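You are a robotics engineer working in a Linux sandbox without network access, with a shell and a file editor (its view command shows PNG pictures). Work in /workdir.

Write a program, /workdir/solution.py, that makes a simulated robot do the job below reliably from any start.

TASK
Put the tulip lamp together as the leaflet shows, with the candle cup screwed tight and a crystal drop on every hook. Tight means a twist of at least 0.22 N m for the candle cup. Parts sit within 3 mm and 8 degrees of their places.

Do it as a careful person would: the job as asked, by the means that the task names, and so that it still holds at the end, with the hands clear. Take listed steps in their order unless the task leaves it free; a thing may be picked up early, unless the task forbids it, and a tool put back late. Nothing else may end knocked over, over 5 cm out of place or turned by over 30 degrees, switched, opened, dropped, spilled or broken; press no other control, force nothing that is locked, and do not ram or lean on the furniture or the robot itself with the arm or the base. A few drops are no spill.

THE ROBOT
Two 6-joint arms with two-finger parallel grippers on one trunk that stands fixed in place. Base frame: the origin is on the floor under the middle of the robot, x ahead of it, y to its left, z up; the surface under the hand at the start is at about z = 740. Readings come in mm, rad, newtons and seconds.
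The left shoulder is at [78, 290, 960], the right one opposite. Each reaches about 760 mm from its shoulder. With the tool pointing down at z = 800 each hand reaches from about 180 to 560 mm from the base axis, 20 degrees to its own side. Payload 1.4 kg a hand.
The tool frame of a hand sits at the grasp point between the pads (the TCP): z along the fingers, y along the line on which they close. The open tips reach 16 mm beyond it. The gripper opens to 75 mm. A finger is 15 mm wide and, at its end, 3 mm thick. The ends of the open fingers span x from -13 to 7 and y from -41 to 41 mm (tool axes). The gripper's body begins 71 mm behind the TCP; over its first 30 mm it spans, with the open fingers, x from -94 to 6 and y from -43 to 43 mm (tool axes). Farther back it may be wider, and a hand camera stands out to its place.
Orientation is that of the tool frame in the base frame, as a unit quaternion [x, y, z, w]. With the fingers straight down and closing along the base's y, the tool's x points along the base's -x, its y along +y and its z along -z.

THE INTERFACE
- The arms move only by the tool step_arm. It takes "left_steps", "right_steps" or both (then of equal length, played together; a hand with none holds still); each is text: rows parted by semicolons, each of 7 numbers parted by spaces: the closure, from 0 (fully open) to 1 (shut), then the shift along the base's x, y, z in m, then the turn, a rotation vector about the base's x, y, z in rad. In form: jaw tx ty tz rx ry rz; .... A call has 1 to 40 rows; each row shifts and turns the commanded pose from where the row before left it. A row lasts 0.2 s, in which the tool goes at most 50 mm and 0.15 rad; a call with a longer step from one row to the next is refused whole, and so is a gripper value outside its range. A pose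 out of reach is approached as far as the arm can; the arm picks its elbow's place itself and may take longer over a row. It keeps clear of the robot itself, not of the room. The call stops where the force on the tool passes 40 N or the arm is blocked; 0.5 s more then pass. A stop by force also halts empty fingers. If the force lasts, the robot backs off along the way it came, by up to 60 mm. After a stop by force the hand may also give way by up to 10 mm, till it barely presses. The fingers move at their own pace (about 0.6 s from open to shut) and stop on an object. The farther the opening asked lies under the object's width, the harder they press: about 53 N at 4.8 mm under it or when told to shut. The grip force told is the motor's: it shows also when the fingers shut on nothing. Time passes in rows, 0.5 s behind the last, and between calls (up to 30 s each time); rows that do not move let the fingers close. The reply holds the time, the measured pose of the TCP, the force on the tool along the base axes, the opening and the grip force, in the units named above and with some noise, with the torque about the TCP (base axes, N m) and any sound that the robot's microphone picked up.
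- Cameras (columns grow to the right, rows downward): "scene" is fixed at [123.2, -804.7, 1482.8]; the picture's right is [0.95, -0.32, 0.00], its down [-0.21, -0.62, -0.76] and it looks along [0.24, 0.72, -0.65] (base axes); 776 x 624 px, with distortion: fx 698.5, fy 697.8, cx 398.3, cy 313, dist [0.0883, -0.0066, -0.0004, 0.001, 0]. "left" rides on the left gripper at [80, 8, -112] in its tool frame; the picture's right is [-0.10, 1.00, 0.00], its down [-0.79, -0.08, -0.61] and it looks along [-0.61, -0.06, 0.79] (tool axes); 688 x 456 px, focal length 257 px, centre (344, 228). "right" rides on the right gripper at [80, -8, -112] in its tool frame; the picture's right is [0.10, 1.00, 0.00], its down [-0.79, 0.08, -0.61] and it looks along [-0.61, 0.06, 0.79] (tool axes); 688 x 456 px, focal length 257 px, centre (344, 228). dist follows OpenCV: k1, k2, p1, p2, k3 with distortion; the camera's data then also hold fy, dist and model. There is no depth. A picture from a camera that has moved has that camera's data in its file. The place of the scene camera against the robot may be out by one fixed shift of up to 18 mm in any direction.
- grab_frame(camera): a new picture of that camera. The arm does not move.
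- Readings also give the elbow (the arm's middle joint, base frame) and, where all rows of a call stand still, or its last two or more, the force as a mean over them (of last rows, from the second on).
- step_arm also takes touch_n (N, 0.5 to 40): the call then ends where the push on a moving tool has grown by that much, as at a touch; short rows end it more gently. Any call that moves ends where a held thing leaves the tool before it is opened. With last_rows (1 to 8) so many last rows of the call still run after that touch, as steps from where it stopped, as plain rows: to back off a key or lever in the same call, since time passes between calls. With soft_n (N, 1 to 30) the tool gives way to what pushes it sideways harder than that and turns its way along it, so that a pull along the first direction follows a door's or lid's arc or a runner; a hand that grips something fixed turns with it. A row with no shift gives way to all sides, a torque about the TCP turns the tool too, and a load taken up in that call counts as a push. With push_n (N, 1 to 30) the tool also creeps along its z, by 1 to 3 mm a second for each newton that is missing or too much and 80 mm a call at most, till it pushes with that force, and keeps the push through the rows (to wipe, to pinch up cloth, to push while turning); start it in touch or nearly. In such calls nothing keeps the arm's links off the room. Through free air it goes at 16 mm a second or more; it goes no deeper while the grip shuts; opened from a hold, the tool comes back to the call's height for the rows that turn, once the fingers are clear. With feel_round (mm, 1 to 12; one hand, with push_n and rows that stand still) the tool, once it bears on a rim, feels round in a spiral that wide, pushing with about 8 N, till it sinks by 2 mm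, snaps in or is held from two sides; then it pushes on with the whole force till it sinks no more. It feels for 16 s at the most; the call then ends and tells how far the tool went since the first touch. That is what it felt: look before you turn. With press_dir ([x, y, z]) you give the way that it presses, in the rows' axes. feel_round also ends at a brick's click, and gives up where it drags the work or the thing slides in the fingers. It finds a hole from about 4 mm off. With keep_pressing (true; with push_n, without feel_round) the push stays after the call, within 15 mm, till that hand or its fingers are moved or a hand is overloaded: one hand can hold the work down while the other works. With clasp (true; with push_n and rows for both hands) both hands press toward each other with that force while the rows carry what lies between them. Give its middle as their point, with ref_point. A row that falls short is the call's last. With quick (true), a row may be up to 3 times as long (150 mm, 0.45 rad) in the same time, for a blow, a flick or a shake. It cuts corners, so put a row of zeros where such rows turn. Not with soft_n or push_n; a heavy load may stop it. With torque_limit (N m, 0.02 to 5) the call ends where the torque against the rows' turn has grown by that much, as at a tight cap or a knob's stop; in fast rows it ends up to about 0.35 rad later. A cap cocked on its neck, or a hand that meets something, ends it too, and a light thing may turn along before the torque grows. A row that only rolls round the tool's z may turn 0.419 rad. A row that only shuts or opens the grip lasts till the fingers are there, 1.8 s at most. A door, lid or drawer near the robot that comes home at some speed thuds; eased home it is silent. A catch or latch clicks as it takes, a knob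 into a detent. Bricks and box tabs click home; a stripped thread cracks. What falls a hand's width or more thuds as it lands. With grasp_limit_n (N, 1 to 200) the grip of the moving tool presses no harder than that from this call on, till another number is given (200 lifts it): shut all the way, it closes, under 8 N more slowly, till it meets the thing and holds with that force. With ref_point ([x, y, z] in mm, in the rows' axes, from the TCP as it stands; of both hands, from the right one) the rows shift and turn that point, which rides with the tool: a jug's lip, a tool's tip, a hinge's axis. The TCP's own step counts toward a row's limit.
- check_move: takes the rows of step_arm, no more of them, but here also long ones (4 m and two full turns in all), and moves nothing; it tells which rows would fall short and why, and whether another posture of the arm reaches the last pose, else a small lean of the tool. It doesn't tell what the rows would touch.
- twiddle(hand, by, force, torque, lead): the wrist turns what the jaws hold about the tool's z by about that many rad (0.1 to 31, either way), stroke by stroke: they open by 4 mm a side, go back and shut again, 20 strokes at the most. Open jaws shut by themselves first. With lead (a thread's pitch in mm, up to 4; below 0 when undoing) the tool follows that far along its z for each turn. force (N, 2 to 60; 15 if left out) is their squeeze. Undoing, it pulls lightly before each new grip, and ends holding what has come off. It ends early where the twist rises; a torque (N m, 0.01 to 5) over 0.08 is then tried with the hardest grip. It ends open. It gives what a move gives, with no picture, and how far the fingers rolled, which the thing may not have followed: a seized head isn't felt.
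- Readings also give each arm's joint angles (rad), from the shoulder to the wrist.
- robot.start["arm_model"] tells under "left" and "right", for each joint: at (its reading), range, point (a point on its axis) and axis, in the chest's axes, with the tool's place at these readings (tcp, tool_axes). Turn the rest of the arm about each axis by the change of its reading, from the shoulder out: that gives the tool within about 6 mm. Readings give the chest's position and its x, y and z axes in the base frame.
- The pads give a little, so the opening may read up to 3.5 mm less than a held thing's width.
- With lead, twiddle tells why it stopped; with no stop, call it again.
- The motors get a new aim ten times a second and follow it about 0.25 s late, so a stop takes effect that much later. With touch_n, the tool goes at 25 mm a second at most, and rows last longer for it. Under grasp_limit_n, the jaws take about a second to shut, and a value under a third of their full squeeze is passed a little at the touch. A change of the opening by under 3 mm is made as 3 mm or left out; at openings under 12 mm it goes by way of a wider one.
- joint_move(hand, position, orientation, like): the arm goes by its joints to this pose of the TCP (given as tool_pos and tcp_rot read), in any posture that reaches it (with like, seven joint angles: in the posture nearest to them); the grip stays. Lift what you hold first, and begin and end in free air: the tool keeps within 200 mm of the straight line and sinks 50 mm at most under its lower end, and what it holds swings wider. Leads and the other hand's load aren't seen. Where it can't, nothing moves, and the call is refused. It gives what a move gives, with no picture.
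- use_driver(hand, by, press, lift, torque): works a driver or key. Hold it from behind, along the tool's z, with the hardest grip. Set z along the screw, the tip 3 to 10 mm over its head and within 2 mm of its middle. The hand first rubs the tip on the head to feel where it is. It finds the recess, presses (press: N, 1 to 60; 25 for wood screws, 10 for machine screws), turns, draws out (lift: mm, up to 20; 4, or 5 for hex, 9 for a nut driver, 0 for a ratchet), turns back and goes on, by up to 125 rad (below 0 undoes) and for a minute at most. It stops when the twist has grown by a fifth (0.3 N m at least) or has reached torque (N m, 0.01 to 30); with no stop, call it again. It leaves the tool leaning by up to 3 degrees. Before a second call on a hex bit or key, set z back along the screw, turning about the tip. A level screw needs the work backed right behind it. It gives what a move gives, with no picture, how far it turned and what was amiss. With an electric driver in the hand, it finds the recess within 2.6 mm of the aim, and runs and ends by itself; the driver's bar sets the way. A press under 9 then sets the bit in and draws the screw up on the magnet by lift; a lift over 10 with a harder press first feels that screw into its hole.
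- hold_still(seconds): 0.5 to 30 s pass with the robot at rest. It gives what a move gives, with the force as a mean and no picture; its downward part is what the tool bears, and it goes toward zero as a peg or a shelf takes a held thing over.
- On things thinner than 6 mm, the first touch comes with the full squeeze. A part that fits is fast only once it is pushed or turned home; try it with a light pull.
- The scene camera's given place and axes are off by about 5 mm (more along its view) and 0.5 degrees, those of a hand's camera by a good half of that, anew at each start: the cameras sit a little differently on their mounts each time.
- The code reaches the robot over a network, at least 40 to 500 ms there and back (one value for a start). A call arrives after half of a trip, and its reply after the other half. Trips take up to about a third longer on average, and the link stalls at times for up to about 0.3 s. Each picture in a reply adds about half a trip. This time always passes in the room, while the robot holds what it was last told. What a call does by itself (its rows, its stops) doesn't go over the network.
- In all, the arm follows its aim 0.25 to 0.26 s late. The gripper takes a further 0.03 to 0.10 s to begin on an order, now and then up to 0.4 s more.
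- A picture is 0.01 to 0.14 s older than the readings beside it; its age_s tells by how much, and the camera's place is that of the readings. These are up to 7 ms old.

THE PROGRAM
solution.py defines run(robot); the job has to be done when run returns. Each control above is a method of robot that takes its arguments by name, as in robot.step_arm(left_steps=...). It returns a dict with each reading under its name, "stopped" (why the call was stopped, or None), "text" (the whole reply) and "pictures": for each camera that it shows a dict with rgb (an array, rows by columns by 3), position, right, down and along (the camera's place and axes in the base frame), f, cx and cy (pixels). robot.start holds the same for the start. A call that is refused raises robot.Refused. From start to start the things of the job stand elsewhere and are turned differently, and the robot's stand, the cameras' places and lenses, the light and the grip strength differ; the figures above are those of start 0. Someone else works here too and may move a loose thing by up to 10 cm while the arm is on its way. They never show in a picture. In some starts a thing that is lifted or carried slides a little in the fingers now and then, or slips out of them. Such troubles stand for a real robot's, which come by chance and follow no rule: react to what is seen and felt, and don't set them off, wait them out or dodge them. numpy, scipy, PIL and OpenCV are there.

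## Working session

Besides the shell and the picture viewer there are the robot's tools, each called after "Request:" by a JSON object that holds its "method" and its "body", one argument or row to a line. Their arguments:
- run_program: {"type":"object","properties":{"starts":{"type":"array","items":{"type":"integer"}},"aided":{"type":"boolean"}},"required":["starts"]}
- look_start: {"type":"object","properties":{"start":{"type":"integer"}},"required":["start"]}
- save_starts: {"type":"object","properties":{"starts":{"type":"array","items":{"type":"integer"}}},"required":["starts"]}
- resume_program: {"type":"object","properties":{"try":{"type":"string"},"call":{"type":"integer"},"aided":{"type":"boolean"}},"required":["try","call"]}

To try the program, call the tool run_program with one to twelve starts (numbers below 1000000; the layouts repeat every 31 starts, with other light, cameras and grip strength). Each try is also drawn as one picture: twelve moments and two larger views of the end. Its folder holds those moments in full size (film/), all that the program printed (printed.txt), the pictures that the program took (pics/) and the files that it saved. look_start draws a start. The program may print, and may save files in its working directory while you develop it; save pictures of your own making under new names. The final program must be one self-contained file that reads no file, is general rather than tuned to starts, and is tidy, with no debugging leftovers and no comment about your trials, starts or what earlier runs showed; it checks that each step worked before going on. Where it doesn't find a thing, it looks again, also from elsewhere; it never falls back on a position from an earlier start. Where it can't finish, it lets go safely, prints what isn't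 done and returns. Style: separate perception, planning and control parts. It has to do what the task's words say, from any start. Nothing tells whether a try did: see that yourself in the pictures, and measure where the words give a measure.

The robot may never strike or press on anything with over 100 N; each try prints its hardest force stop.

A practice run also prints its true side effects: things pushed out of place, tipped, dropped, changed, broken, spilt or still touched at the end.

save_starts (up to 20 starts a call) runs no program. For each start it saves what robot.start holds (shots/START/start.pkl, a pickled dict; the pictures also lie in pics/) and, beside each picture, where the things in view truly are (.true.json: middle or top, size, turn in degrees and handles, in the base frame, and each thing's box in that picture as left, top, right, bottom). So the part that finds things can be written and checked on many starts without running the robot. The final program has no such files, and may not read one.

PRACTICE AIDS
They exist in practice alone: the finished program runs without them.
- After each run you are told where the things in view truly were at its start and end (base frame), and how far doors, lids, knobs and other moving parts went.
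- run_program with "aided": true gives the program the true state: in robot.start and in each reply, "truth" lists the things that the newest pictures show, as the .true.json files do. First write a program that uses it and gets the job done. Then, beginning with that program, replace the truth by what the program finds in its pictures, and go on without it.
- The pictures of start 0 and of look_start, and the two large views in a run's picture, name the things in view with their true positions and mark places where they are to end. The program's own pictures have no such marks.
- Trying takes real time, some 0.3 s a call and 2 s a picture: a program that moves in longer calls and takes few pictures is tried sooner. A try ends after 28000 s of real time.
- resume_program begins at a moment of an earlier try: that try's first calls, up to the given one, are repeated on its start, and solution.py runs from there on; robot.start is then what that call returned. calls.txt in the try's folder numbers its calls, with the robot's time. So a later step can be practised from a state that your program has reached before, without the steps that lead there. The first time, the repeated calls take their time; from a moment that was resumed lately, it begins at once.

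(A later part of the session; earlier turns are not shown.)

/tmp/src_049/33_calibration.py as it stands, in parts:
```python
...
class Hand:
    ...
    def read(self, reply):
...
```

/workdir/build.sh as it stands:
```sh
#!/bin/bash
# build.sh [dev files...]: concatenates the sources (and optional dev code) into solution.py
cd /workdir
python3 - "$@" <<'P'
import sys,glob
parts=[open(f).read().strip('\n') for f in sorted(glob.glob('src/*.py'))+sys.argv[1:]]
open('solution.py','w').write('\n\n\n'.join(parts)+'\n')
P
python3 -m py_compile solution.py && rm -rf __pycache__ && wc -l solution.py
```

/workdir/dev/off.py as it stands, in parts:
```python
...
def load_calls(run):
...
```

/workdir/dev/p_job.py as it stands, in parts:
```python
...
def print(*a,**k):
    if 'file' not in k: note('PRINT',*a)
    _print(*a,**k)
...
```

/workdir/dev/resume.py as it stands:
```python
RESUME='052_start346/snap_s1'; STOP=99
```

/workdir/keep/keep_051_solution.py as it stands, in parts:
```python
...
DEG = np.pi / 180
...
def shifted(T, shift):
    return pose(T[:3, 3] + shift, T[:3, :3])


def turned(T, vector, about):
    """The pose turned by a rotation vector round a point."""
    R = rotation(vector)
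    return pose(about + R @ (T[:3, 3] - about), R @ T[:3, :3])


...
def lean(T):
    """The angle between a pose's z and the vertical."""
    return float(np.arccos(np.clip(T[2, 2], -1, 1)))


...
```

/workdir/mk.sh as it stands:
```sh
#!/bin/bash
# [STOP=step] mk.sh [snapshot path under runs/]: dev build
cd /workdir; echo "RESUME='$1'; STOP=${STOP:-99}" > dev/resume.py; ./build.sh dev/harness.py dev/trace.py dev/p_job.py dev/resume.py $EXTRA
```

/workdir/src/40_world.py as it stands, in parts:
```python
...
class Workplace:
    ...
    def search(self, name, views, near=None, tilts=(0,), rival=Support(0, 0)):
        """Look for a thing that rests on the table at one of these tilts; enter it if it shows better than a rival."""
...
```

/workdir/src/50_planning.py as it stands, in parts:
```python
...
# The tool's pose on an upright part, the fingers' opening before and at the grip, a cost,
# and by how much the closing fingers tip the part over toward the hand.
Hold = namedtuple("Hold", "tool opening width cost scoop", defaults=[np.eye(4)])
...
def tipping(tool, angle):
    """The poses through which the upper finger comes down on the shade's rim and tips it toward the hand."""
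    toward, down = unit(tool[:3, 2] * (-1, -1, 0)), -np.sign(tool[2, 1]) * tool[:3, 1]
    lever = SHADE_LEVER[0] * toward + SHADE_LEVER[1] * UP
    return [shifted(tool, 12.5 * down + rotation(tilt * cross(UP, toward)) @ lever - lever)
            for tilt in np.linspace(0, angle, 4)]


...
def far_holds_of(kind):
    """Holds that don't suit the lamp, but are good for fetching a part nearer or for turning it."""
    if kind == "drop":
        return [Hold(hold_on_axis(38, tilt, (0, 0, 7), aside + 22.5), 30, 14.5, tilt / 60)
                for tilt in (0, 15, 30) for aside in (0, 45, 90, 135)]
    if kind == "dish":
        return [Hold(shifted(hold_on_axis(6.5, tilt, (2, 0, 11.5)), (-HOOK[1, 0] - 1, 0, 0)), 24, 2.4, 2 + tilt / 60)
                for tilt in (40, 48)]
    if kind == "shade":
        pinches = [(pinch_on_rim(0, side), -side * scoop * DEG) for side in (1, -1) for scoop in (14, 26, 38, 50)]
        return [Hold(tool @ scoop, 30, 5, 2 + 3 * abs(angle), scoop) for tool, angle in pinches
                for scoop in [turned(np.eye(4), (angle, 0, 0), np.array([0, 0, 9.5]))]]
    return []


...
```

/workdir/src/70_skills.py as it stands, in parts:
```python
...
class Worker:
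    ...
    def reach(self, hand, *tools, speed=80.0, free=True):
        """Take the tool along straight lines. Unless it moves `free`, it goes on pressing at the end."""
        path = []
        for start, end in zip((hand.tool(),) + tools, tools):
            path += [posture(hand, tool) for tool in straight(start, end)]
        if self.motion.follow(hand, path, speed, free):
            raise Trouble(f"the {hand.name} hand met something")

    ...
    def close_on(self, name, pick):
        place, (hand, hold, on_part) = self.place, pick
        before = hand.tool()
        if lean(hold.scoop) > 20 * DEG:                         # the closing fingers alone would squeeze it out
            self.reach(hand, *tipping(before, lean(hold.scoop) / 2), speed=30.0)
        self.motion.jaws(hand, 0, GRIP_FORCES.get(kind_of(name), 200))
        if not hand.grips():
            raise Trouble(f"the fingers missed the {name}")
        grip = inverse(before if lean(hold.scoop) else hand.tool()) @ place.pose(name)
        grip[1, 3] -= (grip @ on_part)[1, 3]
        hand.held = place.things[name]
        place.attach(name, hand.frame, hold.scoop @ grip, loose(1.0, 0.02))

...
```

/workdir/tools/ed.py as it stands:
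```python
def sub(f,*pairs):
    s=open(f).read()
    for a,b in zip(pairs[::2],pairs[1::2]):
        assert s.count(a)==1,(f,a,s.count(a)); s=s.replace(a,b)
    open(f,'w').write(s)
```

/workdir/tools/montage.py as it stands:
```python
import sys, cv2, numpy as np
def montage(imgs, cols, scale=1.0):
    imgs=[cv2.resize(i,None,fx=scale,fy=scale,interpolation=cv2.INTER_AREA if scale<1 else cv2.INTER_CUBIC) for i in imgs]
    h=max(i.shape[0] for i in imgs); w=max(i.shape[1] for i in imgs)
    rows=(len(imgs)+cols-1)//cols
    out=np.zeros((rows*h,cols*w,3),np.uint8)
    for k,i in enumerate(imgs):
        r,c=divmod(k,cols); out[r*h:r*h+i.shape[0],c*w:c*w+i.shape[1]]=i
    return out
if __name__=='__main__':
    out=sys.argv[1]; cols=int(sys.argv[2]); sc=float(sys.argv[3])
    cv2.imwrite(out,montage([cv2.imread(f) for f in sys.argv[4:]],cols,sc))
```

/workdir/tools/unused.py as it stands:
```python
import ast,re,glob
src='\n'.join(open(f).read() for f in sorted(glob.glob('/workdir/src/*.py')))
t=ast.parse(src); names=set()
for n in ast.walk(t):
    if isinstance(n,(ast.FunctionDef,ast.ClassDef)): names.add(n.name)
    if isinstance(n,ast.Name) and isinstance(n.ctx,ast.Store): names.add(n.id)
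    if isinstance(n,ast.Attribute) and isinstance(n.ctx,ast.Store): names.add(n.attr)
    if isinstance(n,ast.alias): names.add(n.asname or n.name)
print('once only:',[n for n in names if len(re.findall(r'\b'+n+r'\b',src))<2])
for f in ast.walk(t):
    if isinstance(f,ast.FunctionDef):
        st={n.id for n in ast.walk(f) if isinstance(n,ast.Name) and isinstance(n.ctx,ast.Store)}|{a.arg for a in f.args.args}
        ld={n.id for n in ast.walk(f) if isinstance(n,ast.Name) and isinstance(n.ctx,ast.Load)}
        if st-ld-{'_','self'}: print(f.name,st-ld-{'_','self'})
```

Request:
{"method": "resume_program", "body": {
  "try": "052_start346",
  "call": 23,
  "aided": true
}}

```text
start 346: the program crashed; ended at 33 s after 0 calls; force stops 0; side effects: none; picture: runs/053_start346/film.png
truly, at the start (base frame, mm): lamp foot middle [654.0, 14.0, 816.0], turned -11.0 degrees; lamp stem middle [467.0, 322.0, 790.0], turned 135.0 degrees; drip dish middle [491.0, 148.0, 747.0], turned -1.0 degrees; crystal drop middle [473.0, -238.0, 782.0], turned -6.0 degrees; crystal drop middle [465.0, -308.0, 782.0], turned -6.0 degrees; crystal drop middle [457.0, -377.0, 782.0], turned -6.0 degrees; crystal drop middle [542.0, -246.0, 782.0], turned -6.0 degrees; crystal drop middle [535.0, -315.0, 782.0], turned -6.0 degrees; crystal drop middle [527.0, -385.0, 782.0], turned -6.0 degrees; stub candle middle [659.0, 202.0, 780.0], turned 6.0 degrees; tulip shade middle [811.0, 266.0, 801.0], turned 31.0 degrees; candle cup middle [462.0, -10.0, 760.0], turned 3.0 degrees; prism rack middle [500.0, -311.0, 754.0], turned -96.0 degrees
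truly, at the end (base frame, mm): lamp foot middle [654.0, 14.0, 816.0], turned -11.0 degrees; lamp stem middle [467.0, 322.0, 790.0], turned 135.0 degrees; drip dish middle [491.0, 148.0, 747.0], turned -1.0 degrees; crystal drop middle [473.0, -238.0, 782.0], turned -6.0 degrees; crystal drop middle [465.0, -308.0, 782.0], turned -6.0 degrees; crystal drop middle [457.0, -377.0, 782.0], turned -6.0 degrees; crystal drop middle [542.0, -246.0, 782.0], turned -6.0 degrees; crystal drop middle [535.0, -315.0, 782.0], turned -6.0 degrees; crystal drop middle [527.0, -385.0, 782.0], turned -6.0 degrees; stub candle middle [659.0, 202.0, 780.0], turned 6.0 degrees; tulip shade middle [811.0, 266.0, 801.0], turned 31.0 degrees; candle cup middle [462.0, -10.0, 760.0], turned 3.0 degrees; prism rack middle [500.0, -311.0, 754.0], turned -96.0 degrees; candle block middle [560.0, 340.0, 752.0], turned -90.0 degrees
Traceback (most recent call last):
  File "solution.py", line 3104, in run
    if RESUME: A=restore(robot,RESUME)
                 ~~~~~~~^^^^^^^^^^^^^^
  File "solution.py", line 3059, in _restore2
    A=f(robot,path)
  File "solution.py", line 3054, in _restore
    A=f(robot,path)
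  File "solution.py", line 3035, in restore
    _mod(); A=pickle.load(open('/workdir/runs/'+path,'rb')); REC=Recorder(robot,int(path.split('_')[-1][:-4]))
                          ~~~~^^^^^^^^^^^^^^^^^^^^^^^^^^^^
FileNotFoundError: [Errno 2] No such file or directory: '/workdir/runs/052_start346/snap_s1'
```

```bash
cd /workdir; EXTRA=dev/p_scoop.py ./mk.sh 052_start346/snap_s1_23.pkl
```

```text
3122 solution.py
```

Request:
{"method": "resume_program", "body": {
  "try": "052_start346",
  "call": 23,
  "aided": true
}}

```text
start 346: the program ran to its end; ended at 412 s after 186 calls; force stops 0; side effects: none; picture: runs/054_start346/film.png
truly, at the start (base frame, mm): lamp foot middle [654.0, 14.0, 816.0], turned -11.0 degrees; lamp stem middle [467.0, 322.0, 790.0], turned 135.0 degrees; drip dish middle [491.0, 148.0, 747.0], turned -1.0 degrees; crystal drop middle [473.0, -238.0, 782.0], turned -6.0 degrees; crystal drop middle [465.0, -308.0, 782.0], turned -6.0 degrees; crystal drop middle [457.0, -377.0, 782.0], turned -6.0 degrees; crystal drop middle [542.0, -246.0, 782.0], turned -6.0 degrees; crystal drop middle [535.0, -315.0, 782.0], turned -6.0 degrees; crystal drop middle [527.0, -385.0, 782.0], turned -6.0 degrees; stub candle middle [659.0, 202.0, 780.0], turned 6.0 degrees; tulip shade middle [811.0, 266.0, 801.0], turned 31.0 degrees; candle cup middle [462.0, -10.0, 760.0], turned 3.0 degrees; prism rack middle [500.0, -311.0, 754.0], turned -96.0 degrees
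truly, at the end (base frame, mm): lamp foot middle [654.0, 14.0, 816.0], turned -11.0 degrees; lamp stem middle [467.0, 322.0, 790.0], turned 135.0 degrees; drip dish middle [491.0, 148.0, 747.0], turned -1.0 degrees; crystal drop middle [473.0, -238.0, 782.0], turned -6.0 degrees; crystal drop middle [465.0, -308.0, 782.0], turned -6.0 degrees; crystal drop middle [457.0, -377.0, 782.0], turned -6.0 degrees; crystal drop middle [542.0, -246.0, 782.0], turned -6.0 degrees; crystal drop middle [535.0, -315.0, 782.0], turned -6.0 degrees; crystal drop middle [527.0, -385.0, 782.0], turned -6.0 degrees; stub candle middle [659.0, 202.0, 780.0], turned 6.0 degrees; tulip shade middle [546.0, -121.0, 801.0], turned 18.0 degrees; candle cup middle [462.0, -10.0, 760.0], turned 3.0 degrees; prism rack middle [500.0, -311.0, 754.0], turned -96.0 degrees; candle block middle [560.0, 340.0, 752.0], turned -90.0 degrees
Trouble: the shade has to be taken anew
```

```bash
cd /workdir; d=$(ls -d runs/05[4-9]* | tail -1); echo $d; grep "SCOOP\|GRIP\|PRINT\|REPLY\|approach\|INHAND\|Trace\|Error" $d/log.txt | cut -c1-200
```

```text
runs/054_start346
  23     0s    1c SCOOP 38 [807.2 271.7 740. ] True
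  23     0s    2c  approach shade Pick(left,tilt62,az-0) [..1]
  27    42s    3c  approach shade Pick(left,tilt62,az0) [..1]
  40    72s    5c   search_in_hand INHAND shade True 0.14
  40    72s    5c GRIP lip in tool -1.4 axis [-12.  31. -94.] opening 4.5
  48    86s    6c PRINT Trouble: the shade has to be taken anew
  58   103s   14c SCOOP 38 [410.3 420.9 740. ] True
  58   103s   14c  approach shade Pick(left,tilt62,az-0) [..1]
  68   125s   15c   search_in_hand INHAND shade True 0.14
  68   125s   16c GRIP lip in tool 0.4 axis [ -1. -35. -94.] opening 5.1
  76   140s   17c SCOOP 50 [578.2 241.  740. ] True
  76   140s   17c  approach shade Pick(right,tilt74,az0) [..1]
  87   164s   19c   search_in_hand INHAND shade True 0.14
  87   164s   19c GRIP lip in tool 1.5 axis [-13.  33. -94.] opening 2.7
  95   181s   22c SCOOP 50 [ 547.8 -120.1  740. ] True
  95   181s   22c  approach shade Pick(right,tilt74,az-0) [..1]
 105   204s   23c   search_in_hand INHAND shade True 0.08
 105   204s   24c GRIP lip in tool 2.0 axis [ -1. -32. -95.] opening 3.6
 113   221s   26c SCOOP 38 [ 545.9 -117.9  740. ] True
 113   221s   26c  approach shade Pick(right,tilt62,az-0) [..1]
 125   243s   27c GRIP lip in tool 6.9 axis [ -5. -34. -94.] opening 1.2
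 133   258s   29c SCOOP 26 [ 547.7 -117.5  740. ] True
 133   258s   29c  approach shade Pick(right,tilt50,az0) [..1]
 143   278s   31c GRIP lip in tool 6.3 axis [ -1.  36. -93.] opening 1.8
 151   291s   33c SCOOP 50 [ 550.6 -120.1  740. ] True
 151   291s   33c  approach shade Pick(right,tilt74,az-0) [..1]
 161   314s   35c   search_in_hand INHAND shade True 0.36
 161   314s   35c GRIP lip in tool 5.1 axis [ -4. -33. -94.] opening 3.6
 169   331s   37c SCOOP 38 [ 546.4 -119.5  740. ] True
 169   331s   37c  approach shade Pick(right,tilt62,az-0) [..1]
 179   350s   39c   search_in_hand INHAND shade True 0.17
 179   350s   39c GRIP lip in tool 3.0 axis [ -7. -32. -94.] opening 2.7
 187   365s   41c SCOOP 50 [ 547.2 -118.5  740. ] True
 187   365s   42c  approach shade Pick(right,tilt74,az-0) [..1]
 197   386s   43c   search_in_hand INHAND shade True 0.13
 197   386s   44c GRIP lip in tool 0.1 axis [ -0. -30. -95.] opening 3.6
```

```bash
cd /workdir; python3 - <<'E'
import sys; sys.path.insert(0,'tools')
from ed import sub
sub('src/50_planning.py',
'''        return [Hold(tool @ scoop, 30, 5, 2 + 3 * abs(angle), scoop) for tool, angle in pinches
                for scoop in [turned(np.eye(4), (angle, 0, 0), np.array([0, 0, 9.5]))]]''',
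'''        return [Hold(tool @ scoop, 30, 5, 2 + 3 * abs(angle), shifted(scoop, (0, 0, -9 * abs(angle))))
                for tool, angle in pinches for scoop in [turned(np.eye(4), (angle, 0, 0), np.array([0, 0, 9.5]))]]''',
'# and by how much the closing fingers tip the part over toward the hand.','# and how the part tips over into the hand as it is taken.')
sub('src/70_skills.py','''        before = hand.tool()
        if lean(hold.scoop) > 20 * DEG:                         # the closing fingers alone would squeeze it out
            self.reach(hand, *tipping(before, lean(hold.scoop) / 2), speed=30.0)
''','''        before, scoop = hand.tool(), lean(hold.scoop)
        if scoop:                                               # the closing fingers alone would squeeze it out
            self.reach(hand, *tipping(before, scoop / 2), speed=30.0)
''','before if lean(hold.scoop) else','before if scoop else')
E
./mk.sh 052_start346/snap_s13_415.pkl
```

```text
3099 solution.py
```

Request:
{"method": "resume_program", "body": {
  "try": "052_start346",
  "call": 415,
  "aided": true
}}

```text
start 346: the program ran to its end; ended at 1056 s after 56 calls; force stops 0; side effects: none; picture: runs/055_start346/film.png
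truly, at the start (base frame, mm): lamp foot middle [654.0, 14.0, 816.0], turned -11.0 degrees; lamp stem middle [467.0, 322.0, 790.0], turned 135.0 degrees; drip dish middle [491.0, 148.0, 747.0], turned -1.0 degrees; crystal drop middle [473.0, -238.0, 782.0], turned -6.0 degrees; crystal drop middle [465.0, -308.0, 782.0], turned -6.0 degrees; crystal drop middle [457.0, -377.0, 782.0], turned -6.0 degrees; crystal drop middle [542.0, -246.0, 782.0], turned -6.0 degrees; crystal drop middle [535.0, -315.0, 782.0], turned -6.0 degrees; crystal drop middle [527.0, -385.0, 782.0], turned -6.0 degrees; stub candle middle [659.0, 202.0, 780.0], turned 6.0 degrees; tulip shade middle [811.0, 266.0, 801.0], turned 31.0 degrees; candle cup middle [462.0, -10.0, 760.0], turned 3.0 degrees; prism rack middle [500.0, -311.0, 754.0], turned -96.0 degrees
truly, at the end (base frame, mm): lamp foot middle [493.0, -123.0, 816.0], turned 15.0 degrees; lamp stem middle [493.0, -124.0, 820.0], turned 106.0 degrees; drip dish middle [492.0, -123.0, 877.0], turned -13.0 degrees; crystal drop middle [475.0, -68.0, 839.0], turned -71.0 degrees; crystal drop middle [509.0, -179.0, 839.0], turned 110.0 degrees; crystal drop middle [549.0, -136.0, 839.0], turned 169.0 degrees; crystal drop middle [436.0, -110.0, 839.0], turned -14.0 degrees; crystal drop middle [453.0, -166.0, 839.0], turned 47.0 degrees; crystal drop middle [532.0, -81.0, 839.0], turned -130.0 degrees; tulip shade middle [493.0, -122.0, 964.0], turned 0.0 degrees; candle cup middle [493.0, -123.0, 900.0], turned 22.0 degrees; prism rack middle [499.0, -311.0, 754.0], turned -96.0 degrees; candle block middle [560.0, 340.0, 752.0], turned -90.0 degrees
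The lamp is together.
```

```bash
cd /workdir; d=$(ls -d runs/05[4-9]* | tail -1); echo $d; grep "SCOOP\|GRIP\|PRINT\|REPLY\|approach\|INHAND\|Trace\|Error\|search shade\|set_down\|jaws" $d/log.txt | cut -c1-200
```

```text
runs/055_start346
 415     0s    2c     approach shade Pick(left,tilt50,az0) [..1]
 416   950s    2c      jaws L (30,) -> 30.0
 418   954s    3c       search shade True [858. 242.]
 419   957s    4c     approach shade Pick(left,tilt74,az0) [..1]
 420   958s    4c      jaws L (30,) -> 30.0
 427   974s    5c     jaws L (0, 200) -> 2.4
 429   976s    5c      search_in_hand INHAND shade False 0.54
 429   976s    5c    set_down shade L
 434   988s    6c      jaws L (30,) -> 30.3
 437   991s   10c    approach shade Pick(right,tilt34,az-49) [..1]
 438   995s   10c     jaws R (26,) -> 26.1
 445  1011s   11c    jaws R (0, 200) -> 1.2
 447  1013s   11c     search_in_hand INHAND shade False 0.54
 457  1032s   15c    search_in_hand INHAND shade False 0.57
 463  1042s   16c   jaws R (26,) -> 26.1
 467  1045s   17c PRINT The lamp is together.
 468  1047s   17c   jaws L (30.3,) -> 30.3
 469  1048s   17c   jaws R (26.1,) -> 26.1
```

```bash
cd /workdir; cat > tools/stat_slip.py <<'E'
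exec(open('/workdir/dev/off.py').read())
import re
for run in sorted(glob.glob('/workdir/runs/0[345]*')+glob.glob('/workdir/runs/0[6-9]*')):
    if int(run.split('/')[-1][:3])<int(sys.argv[1]) or not glob.glob(run+'/log.txt'): continue
    L=open(run+'/log.txt').read()
    if 'FALL PLAN' in L: continue
    ev=list(re.finditer(r'^ *(\d+) .*PRINT Trouble: the ([\w ]+) slipped out',L,re.M))
    if not ev: continue
    C={n:(name,a,r) for n,name,a,r in load_calls(run)}
    for m in ev:
        n=int(m.group(1))
        while not (C[n][0]=='step_arm' and C[n][2].get('stopped')) and n>int(m.group(1))-3: n-=1
        name,a,r=C[n]; h='left' if 'left_steps' in a else 'right'
        k=n-1
        while h+'_tool_pos' not in C[k][2]: k-=1
        after=L[m.end():]; rel=re.search(r'relocate %s True (\[.*?\])'%m.group(2),after)
        ctx=re.findall(r'!! (\w+)',L[max(0,m.start()-700):m.start()])
        rows=len(a.get(h+'_steps','').split(';'))
        print(run.split('/')[-1],m.group(2),h[0],'from',np.round(C[k][2][h+'_tool_pos']),'to',np.round(r.get(h+'_tool_pos',0)),str(r.get('stopped'))[:18],'/',rows,'->',rel and rel.group(1),ctx[:2],'OK' if 'is together' in L else 'FAIL')
E
python3 tools/stat_slip.py 31; ls -d runs/0[345]* | wc -l
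```

```text
031_start105 shade l from [591. 186. 878.] to [530. 144. 997.] stopped in row 6 ( / 20 -> None ['follow', 'bring'] FAIL
031_start93 shade l from [503. 215. 867.] to [502. 215. 902.] stopped in row 8 ( / 8 -> None ['follow', 'pick_up'] FAIL
034_start105 shade l from [593. 189. 884.] to [536. 148. 998.] stopped in row 6 ( / 20 -> None ['follow', 'bring'] FAIL
040_start141 dish l from [270.  25. 762.] to [271.  25. 793.] stopped in row 7 ( / 8 -> [268.  30. 740.] ['follow', 'pick_up'] OK
040_start141 dish l from [270.  23. 791.] to [419. 119. 936.] stopped in row 16  / 18 -> [291. 130. 740.] ['follow', 'bring'] OK
041_start154 shade r from [ 325.  139. 1151.] to [ 324.  137. 1154.] stopped in row 6 ( / 18 -> None ['follow', 'enter'] FAIL
042_start174 cup l from [384. 309. 776.] to [386. 309. 811.] stopped in row 5 ( / 5 -> [398. 317. 748.] ['follow', 'pick_up'] OK
042_start178 foot r from [415. -96. 877.] to [435. -85. 947.] stopped in row 8 ( / 9 -> [ 411. -107.  740.] ['follow', 'pick_up'] FAIL
045_start187 stem l from [478. 102. 824.] to [427. 147. 954.] stopped in row 7 ( / 19 -> [445. 149. 751.] ['follow', 'bring'] OK
045_start194 foot r from [ 612. -234.  849.] to [ 634. -231.  942.] stopped in row 8 ( / 9 -> [ 619. -224.  740.] ['follow', 'pick_up'] OK
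045_start199 dish l from [ 582. -114.  799.] to [403. 353. 996.] stopped in row 24  / 33 -> None ['follow', 'park'] FAIL
046_start222 dish r from [491. 143. 763.] to [495. 147. 799.] stopped in row 7 ( / 8 -> [484. 146. 740.] ['follow', 'pick_up'] OK
046_start236 foot r from [ 482. -114.  869.] to [ 502. -105.  943.] stopped in row 7 ( / 9 -> [ 485. -123.  740.] ['follow', 'pick_up'] OK
046_start247 shade r from [683. -40. 879.] to [684. -41. 916.] stopped in row 7 ( / 8 -> [727. -55. 781.] ['follow', 'pick_up'] OK
048_start284 dish r from [489. 140. 790.] to [521.  42. 880.] stopped in row 6 ( / 18 -> [506. 100. 740.] ['follow', 'bring'] OK
048_start306 stem l from [466. 171. 800.] to [470. 170. 836.] stopped in row 8 ( / 8 -> [467. 181. 740.] ['follow', 'pick_up'] OK
049_start328 dish l from [ 451. -121.  764.] to [ 454. -123.  798.] stopped in row 5 ( / 5 -> [ 460. -127.  740.] ['follow', 'pick_up'] OK
139
```

```bash
cd /workdir; ./build.sh; md5sum solution.py; awk 'length>120' solution.py | wc -l; python3 tools/unused.py; cat > tools/lastpics <<'E'
#!/bin/bash
# lastpics RUN... : the last pair of hand pictures and the end frame of each run -> view/m.png
cd /workdir; f=()
for r in "$@"; do d=$(ls -d runs/$r*|head -1); f+=($(ls $d/pics/*_left.png|sort -V|tail -1) $(ls $d/pics/*_right.png|sort -V|tail -1)); done
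python3 tools/montage.py view/m.png 2 1.0 "${f[@]}"
E
chmod +x tools/lastpics; tools/lastpics 051_start344 051_start349
```

```text
2940 solution.py
50c29bbb253fbbe6d5d07b712a457582  solution.py
0
once only: ['__call__']
hides {'eye'}
outline {'eye'}
```

View /workdir/view/m.png

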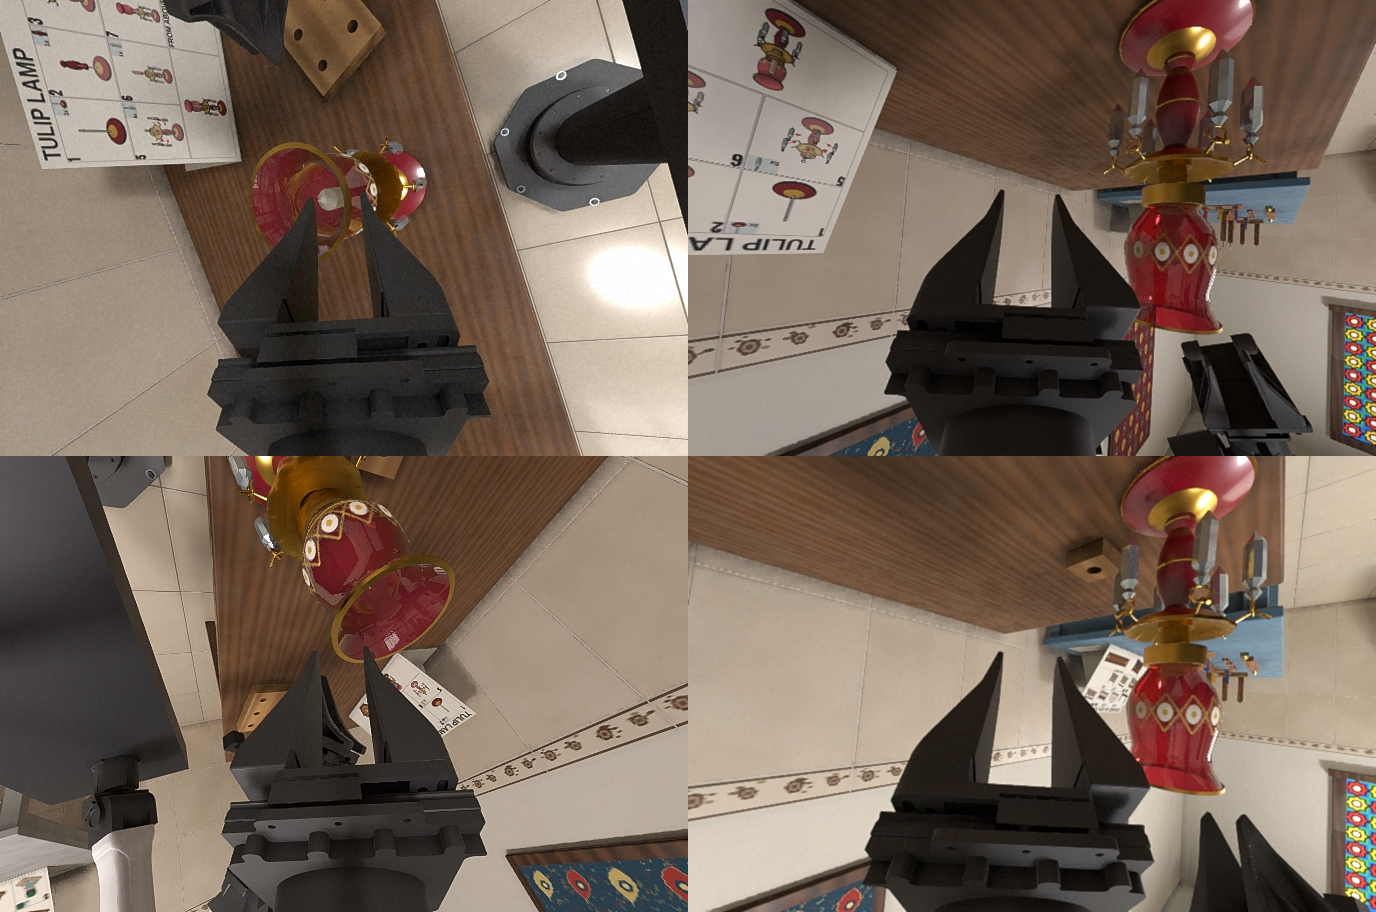

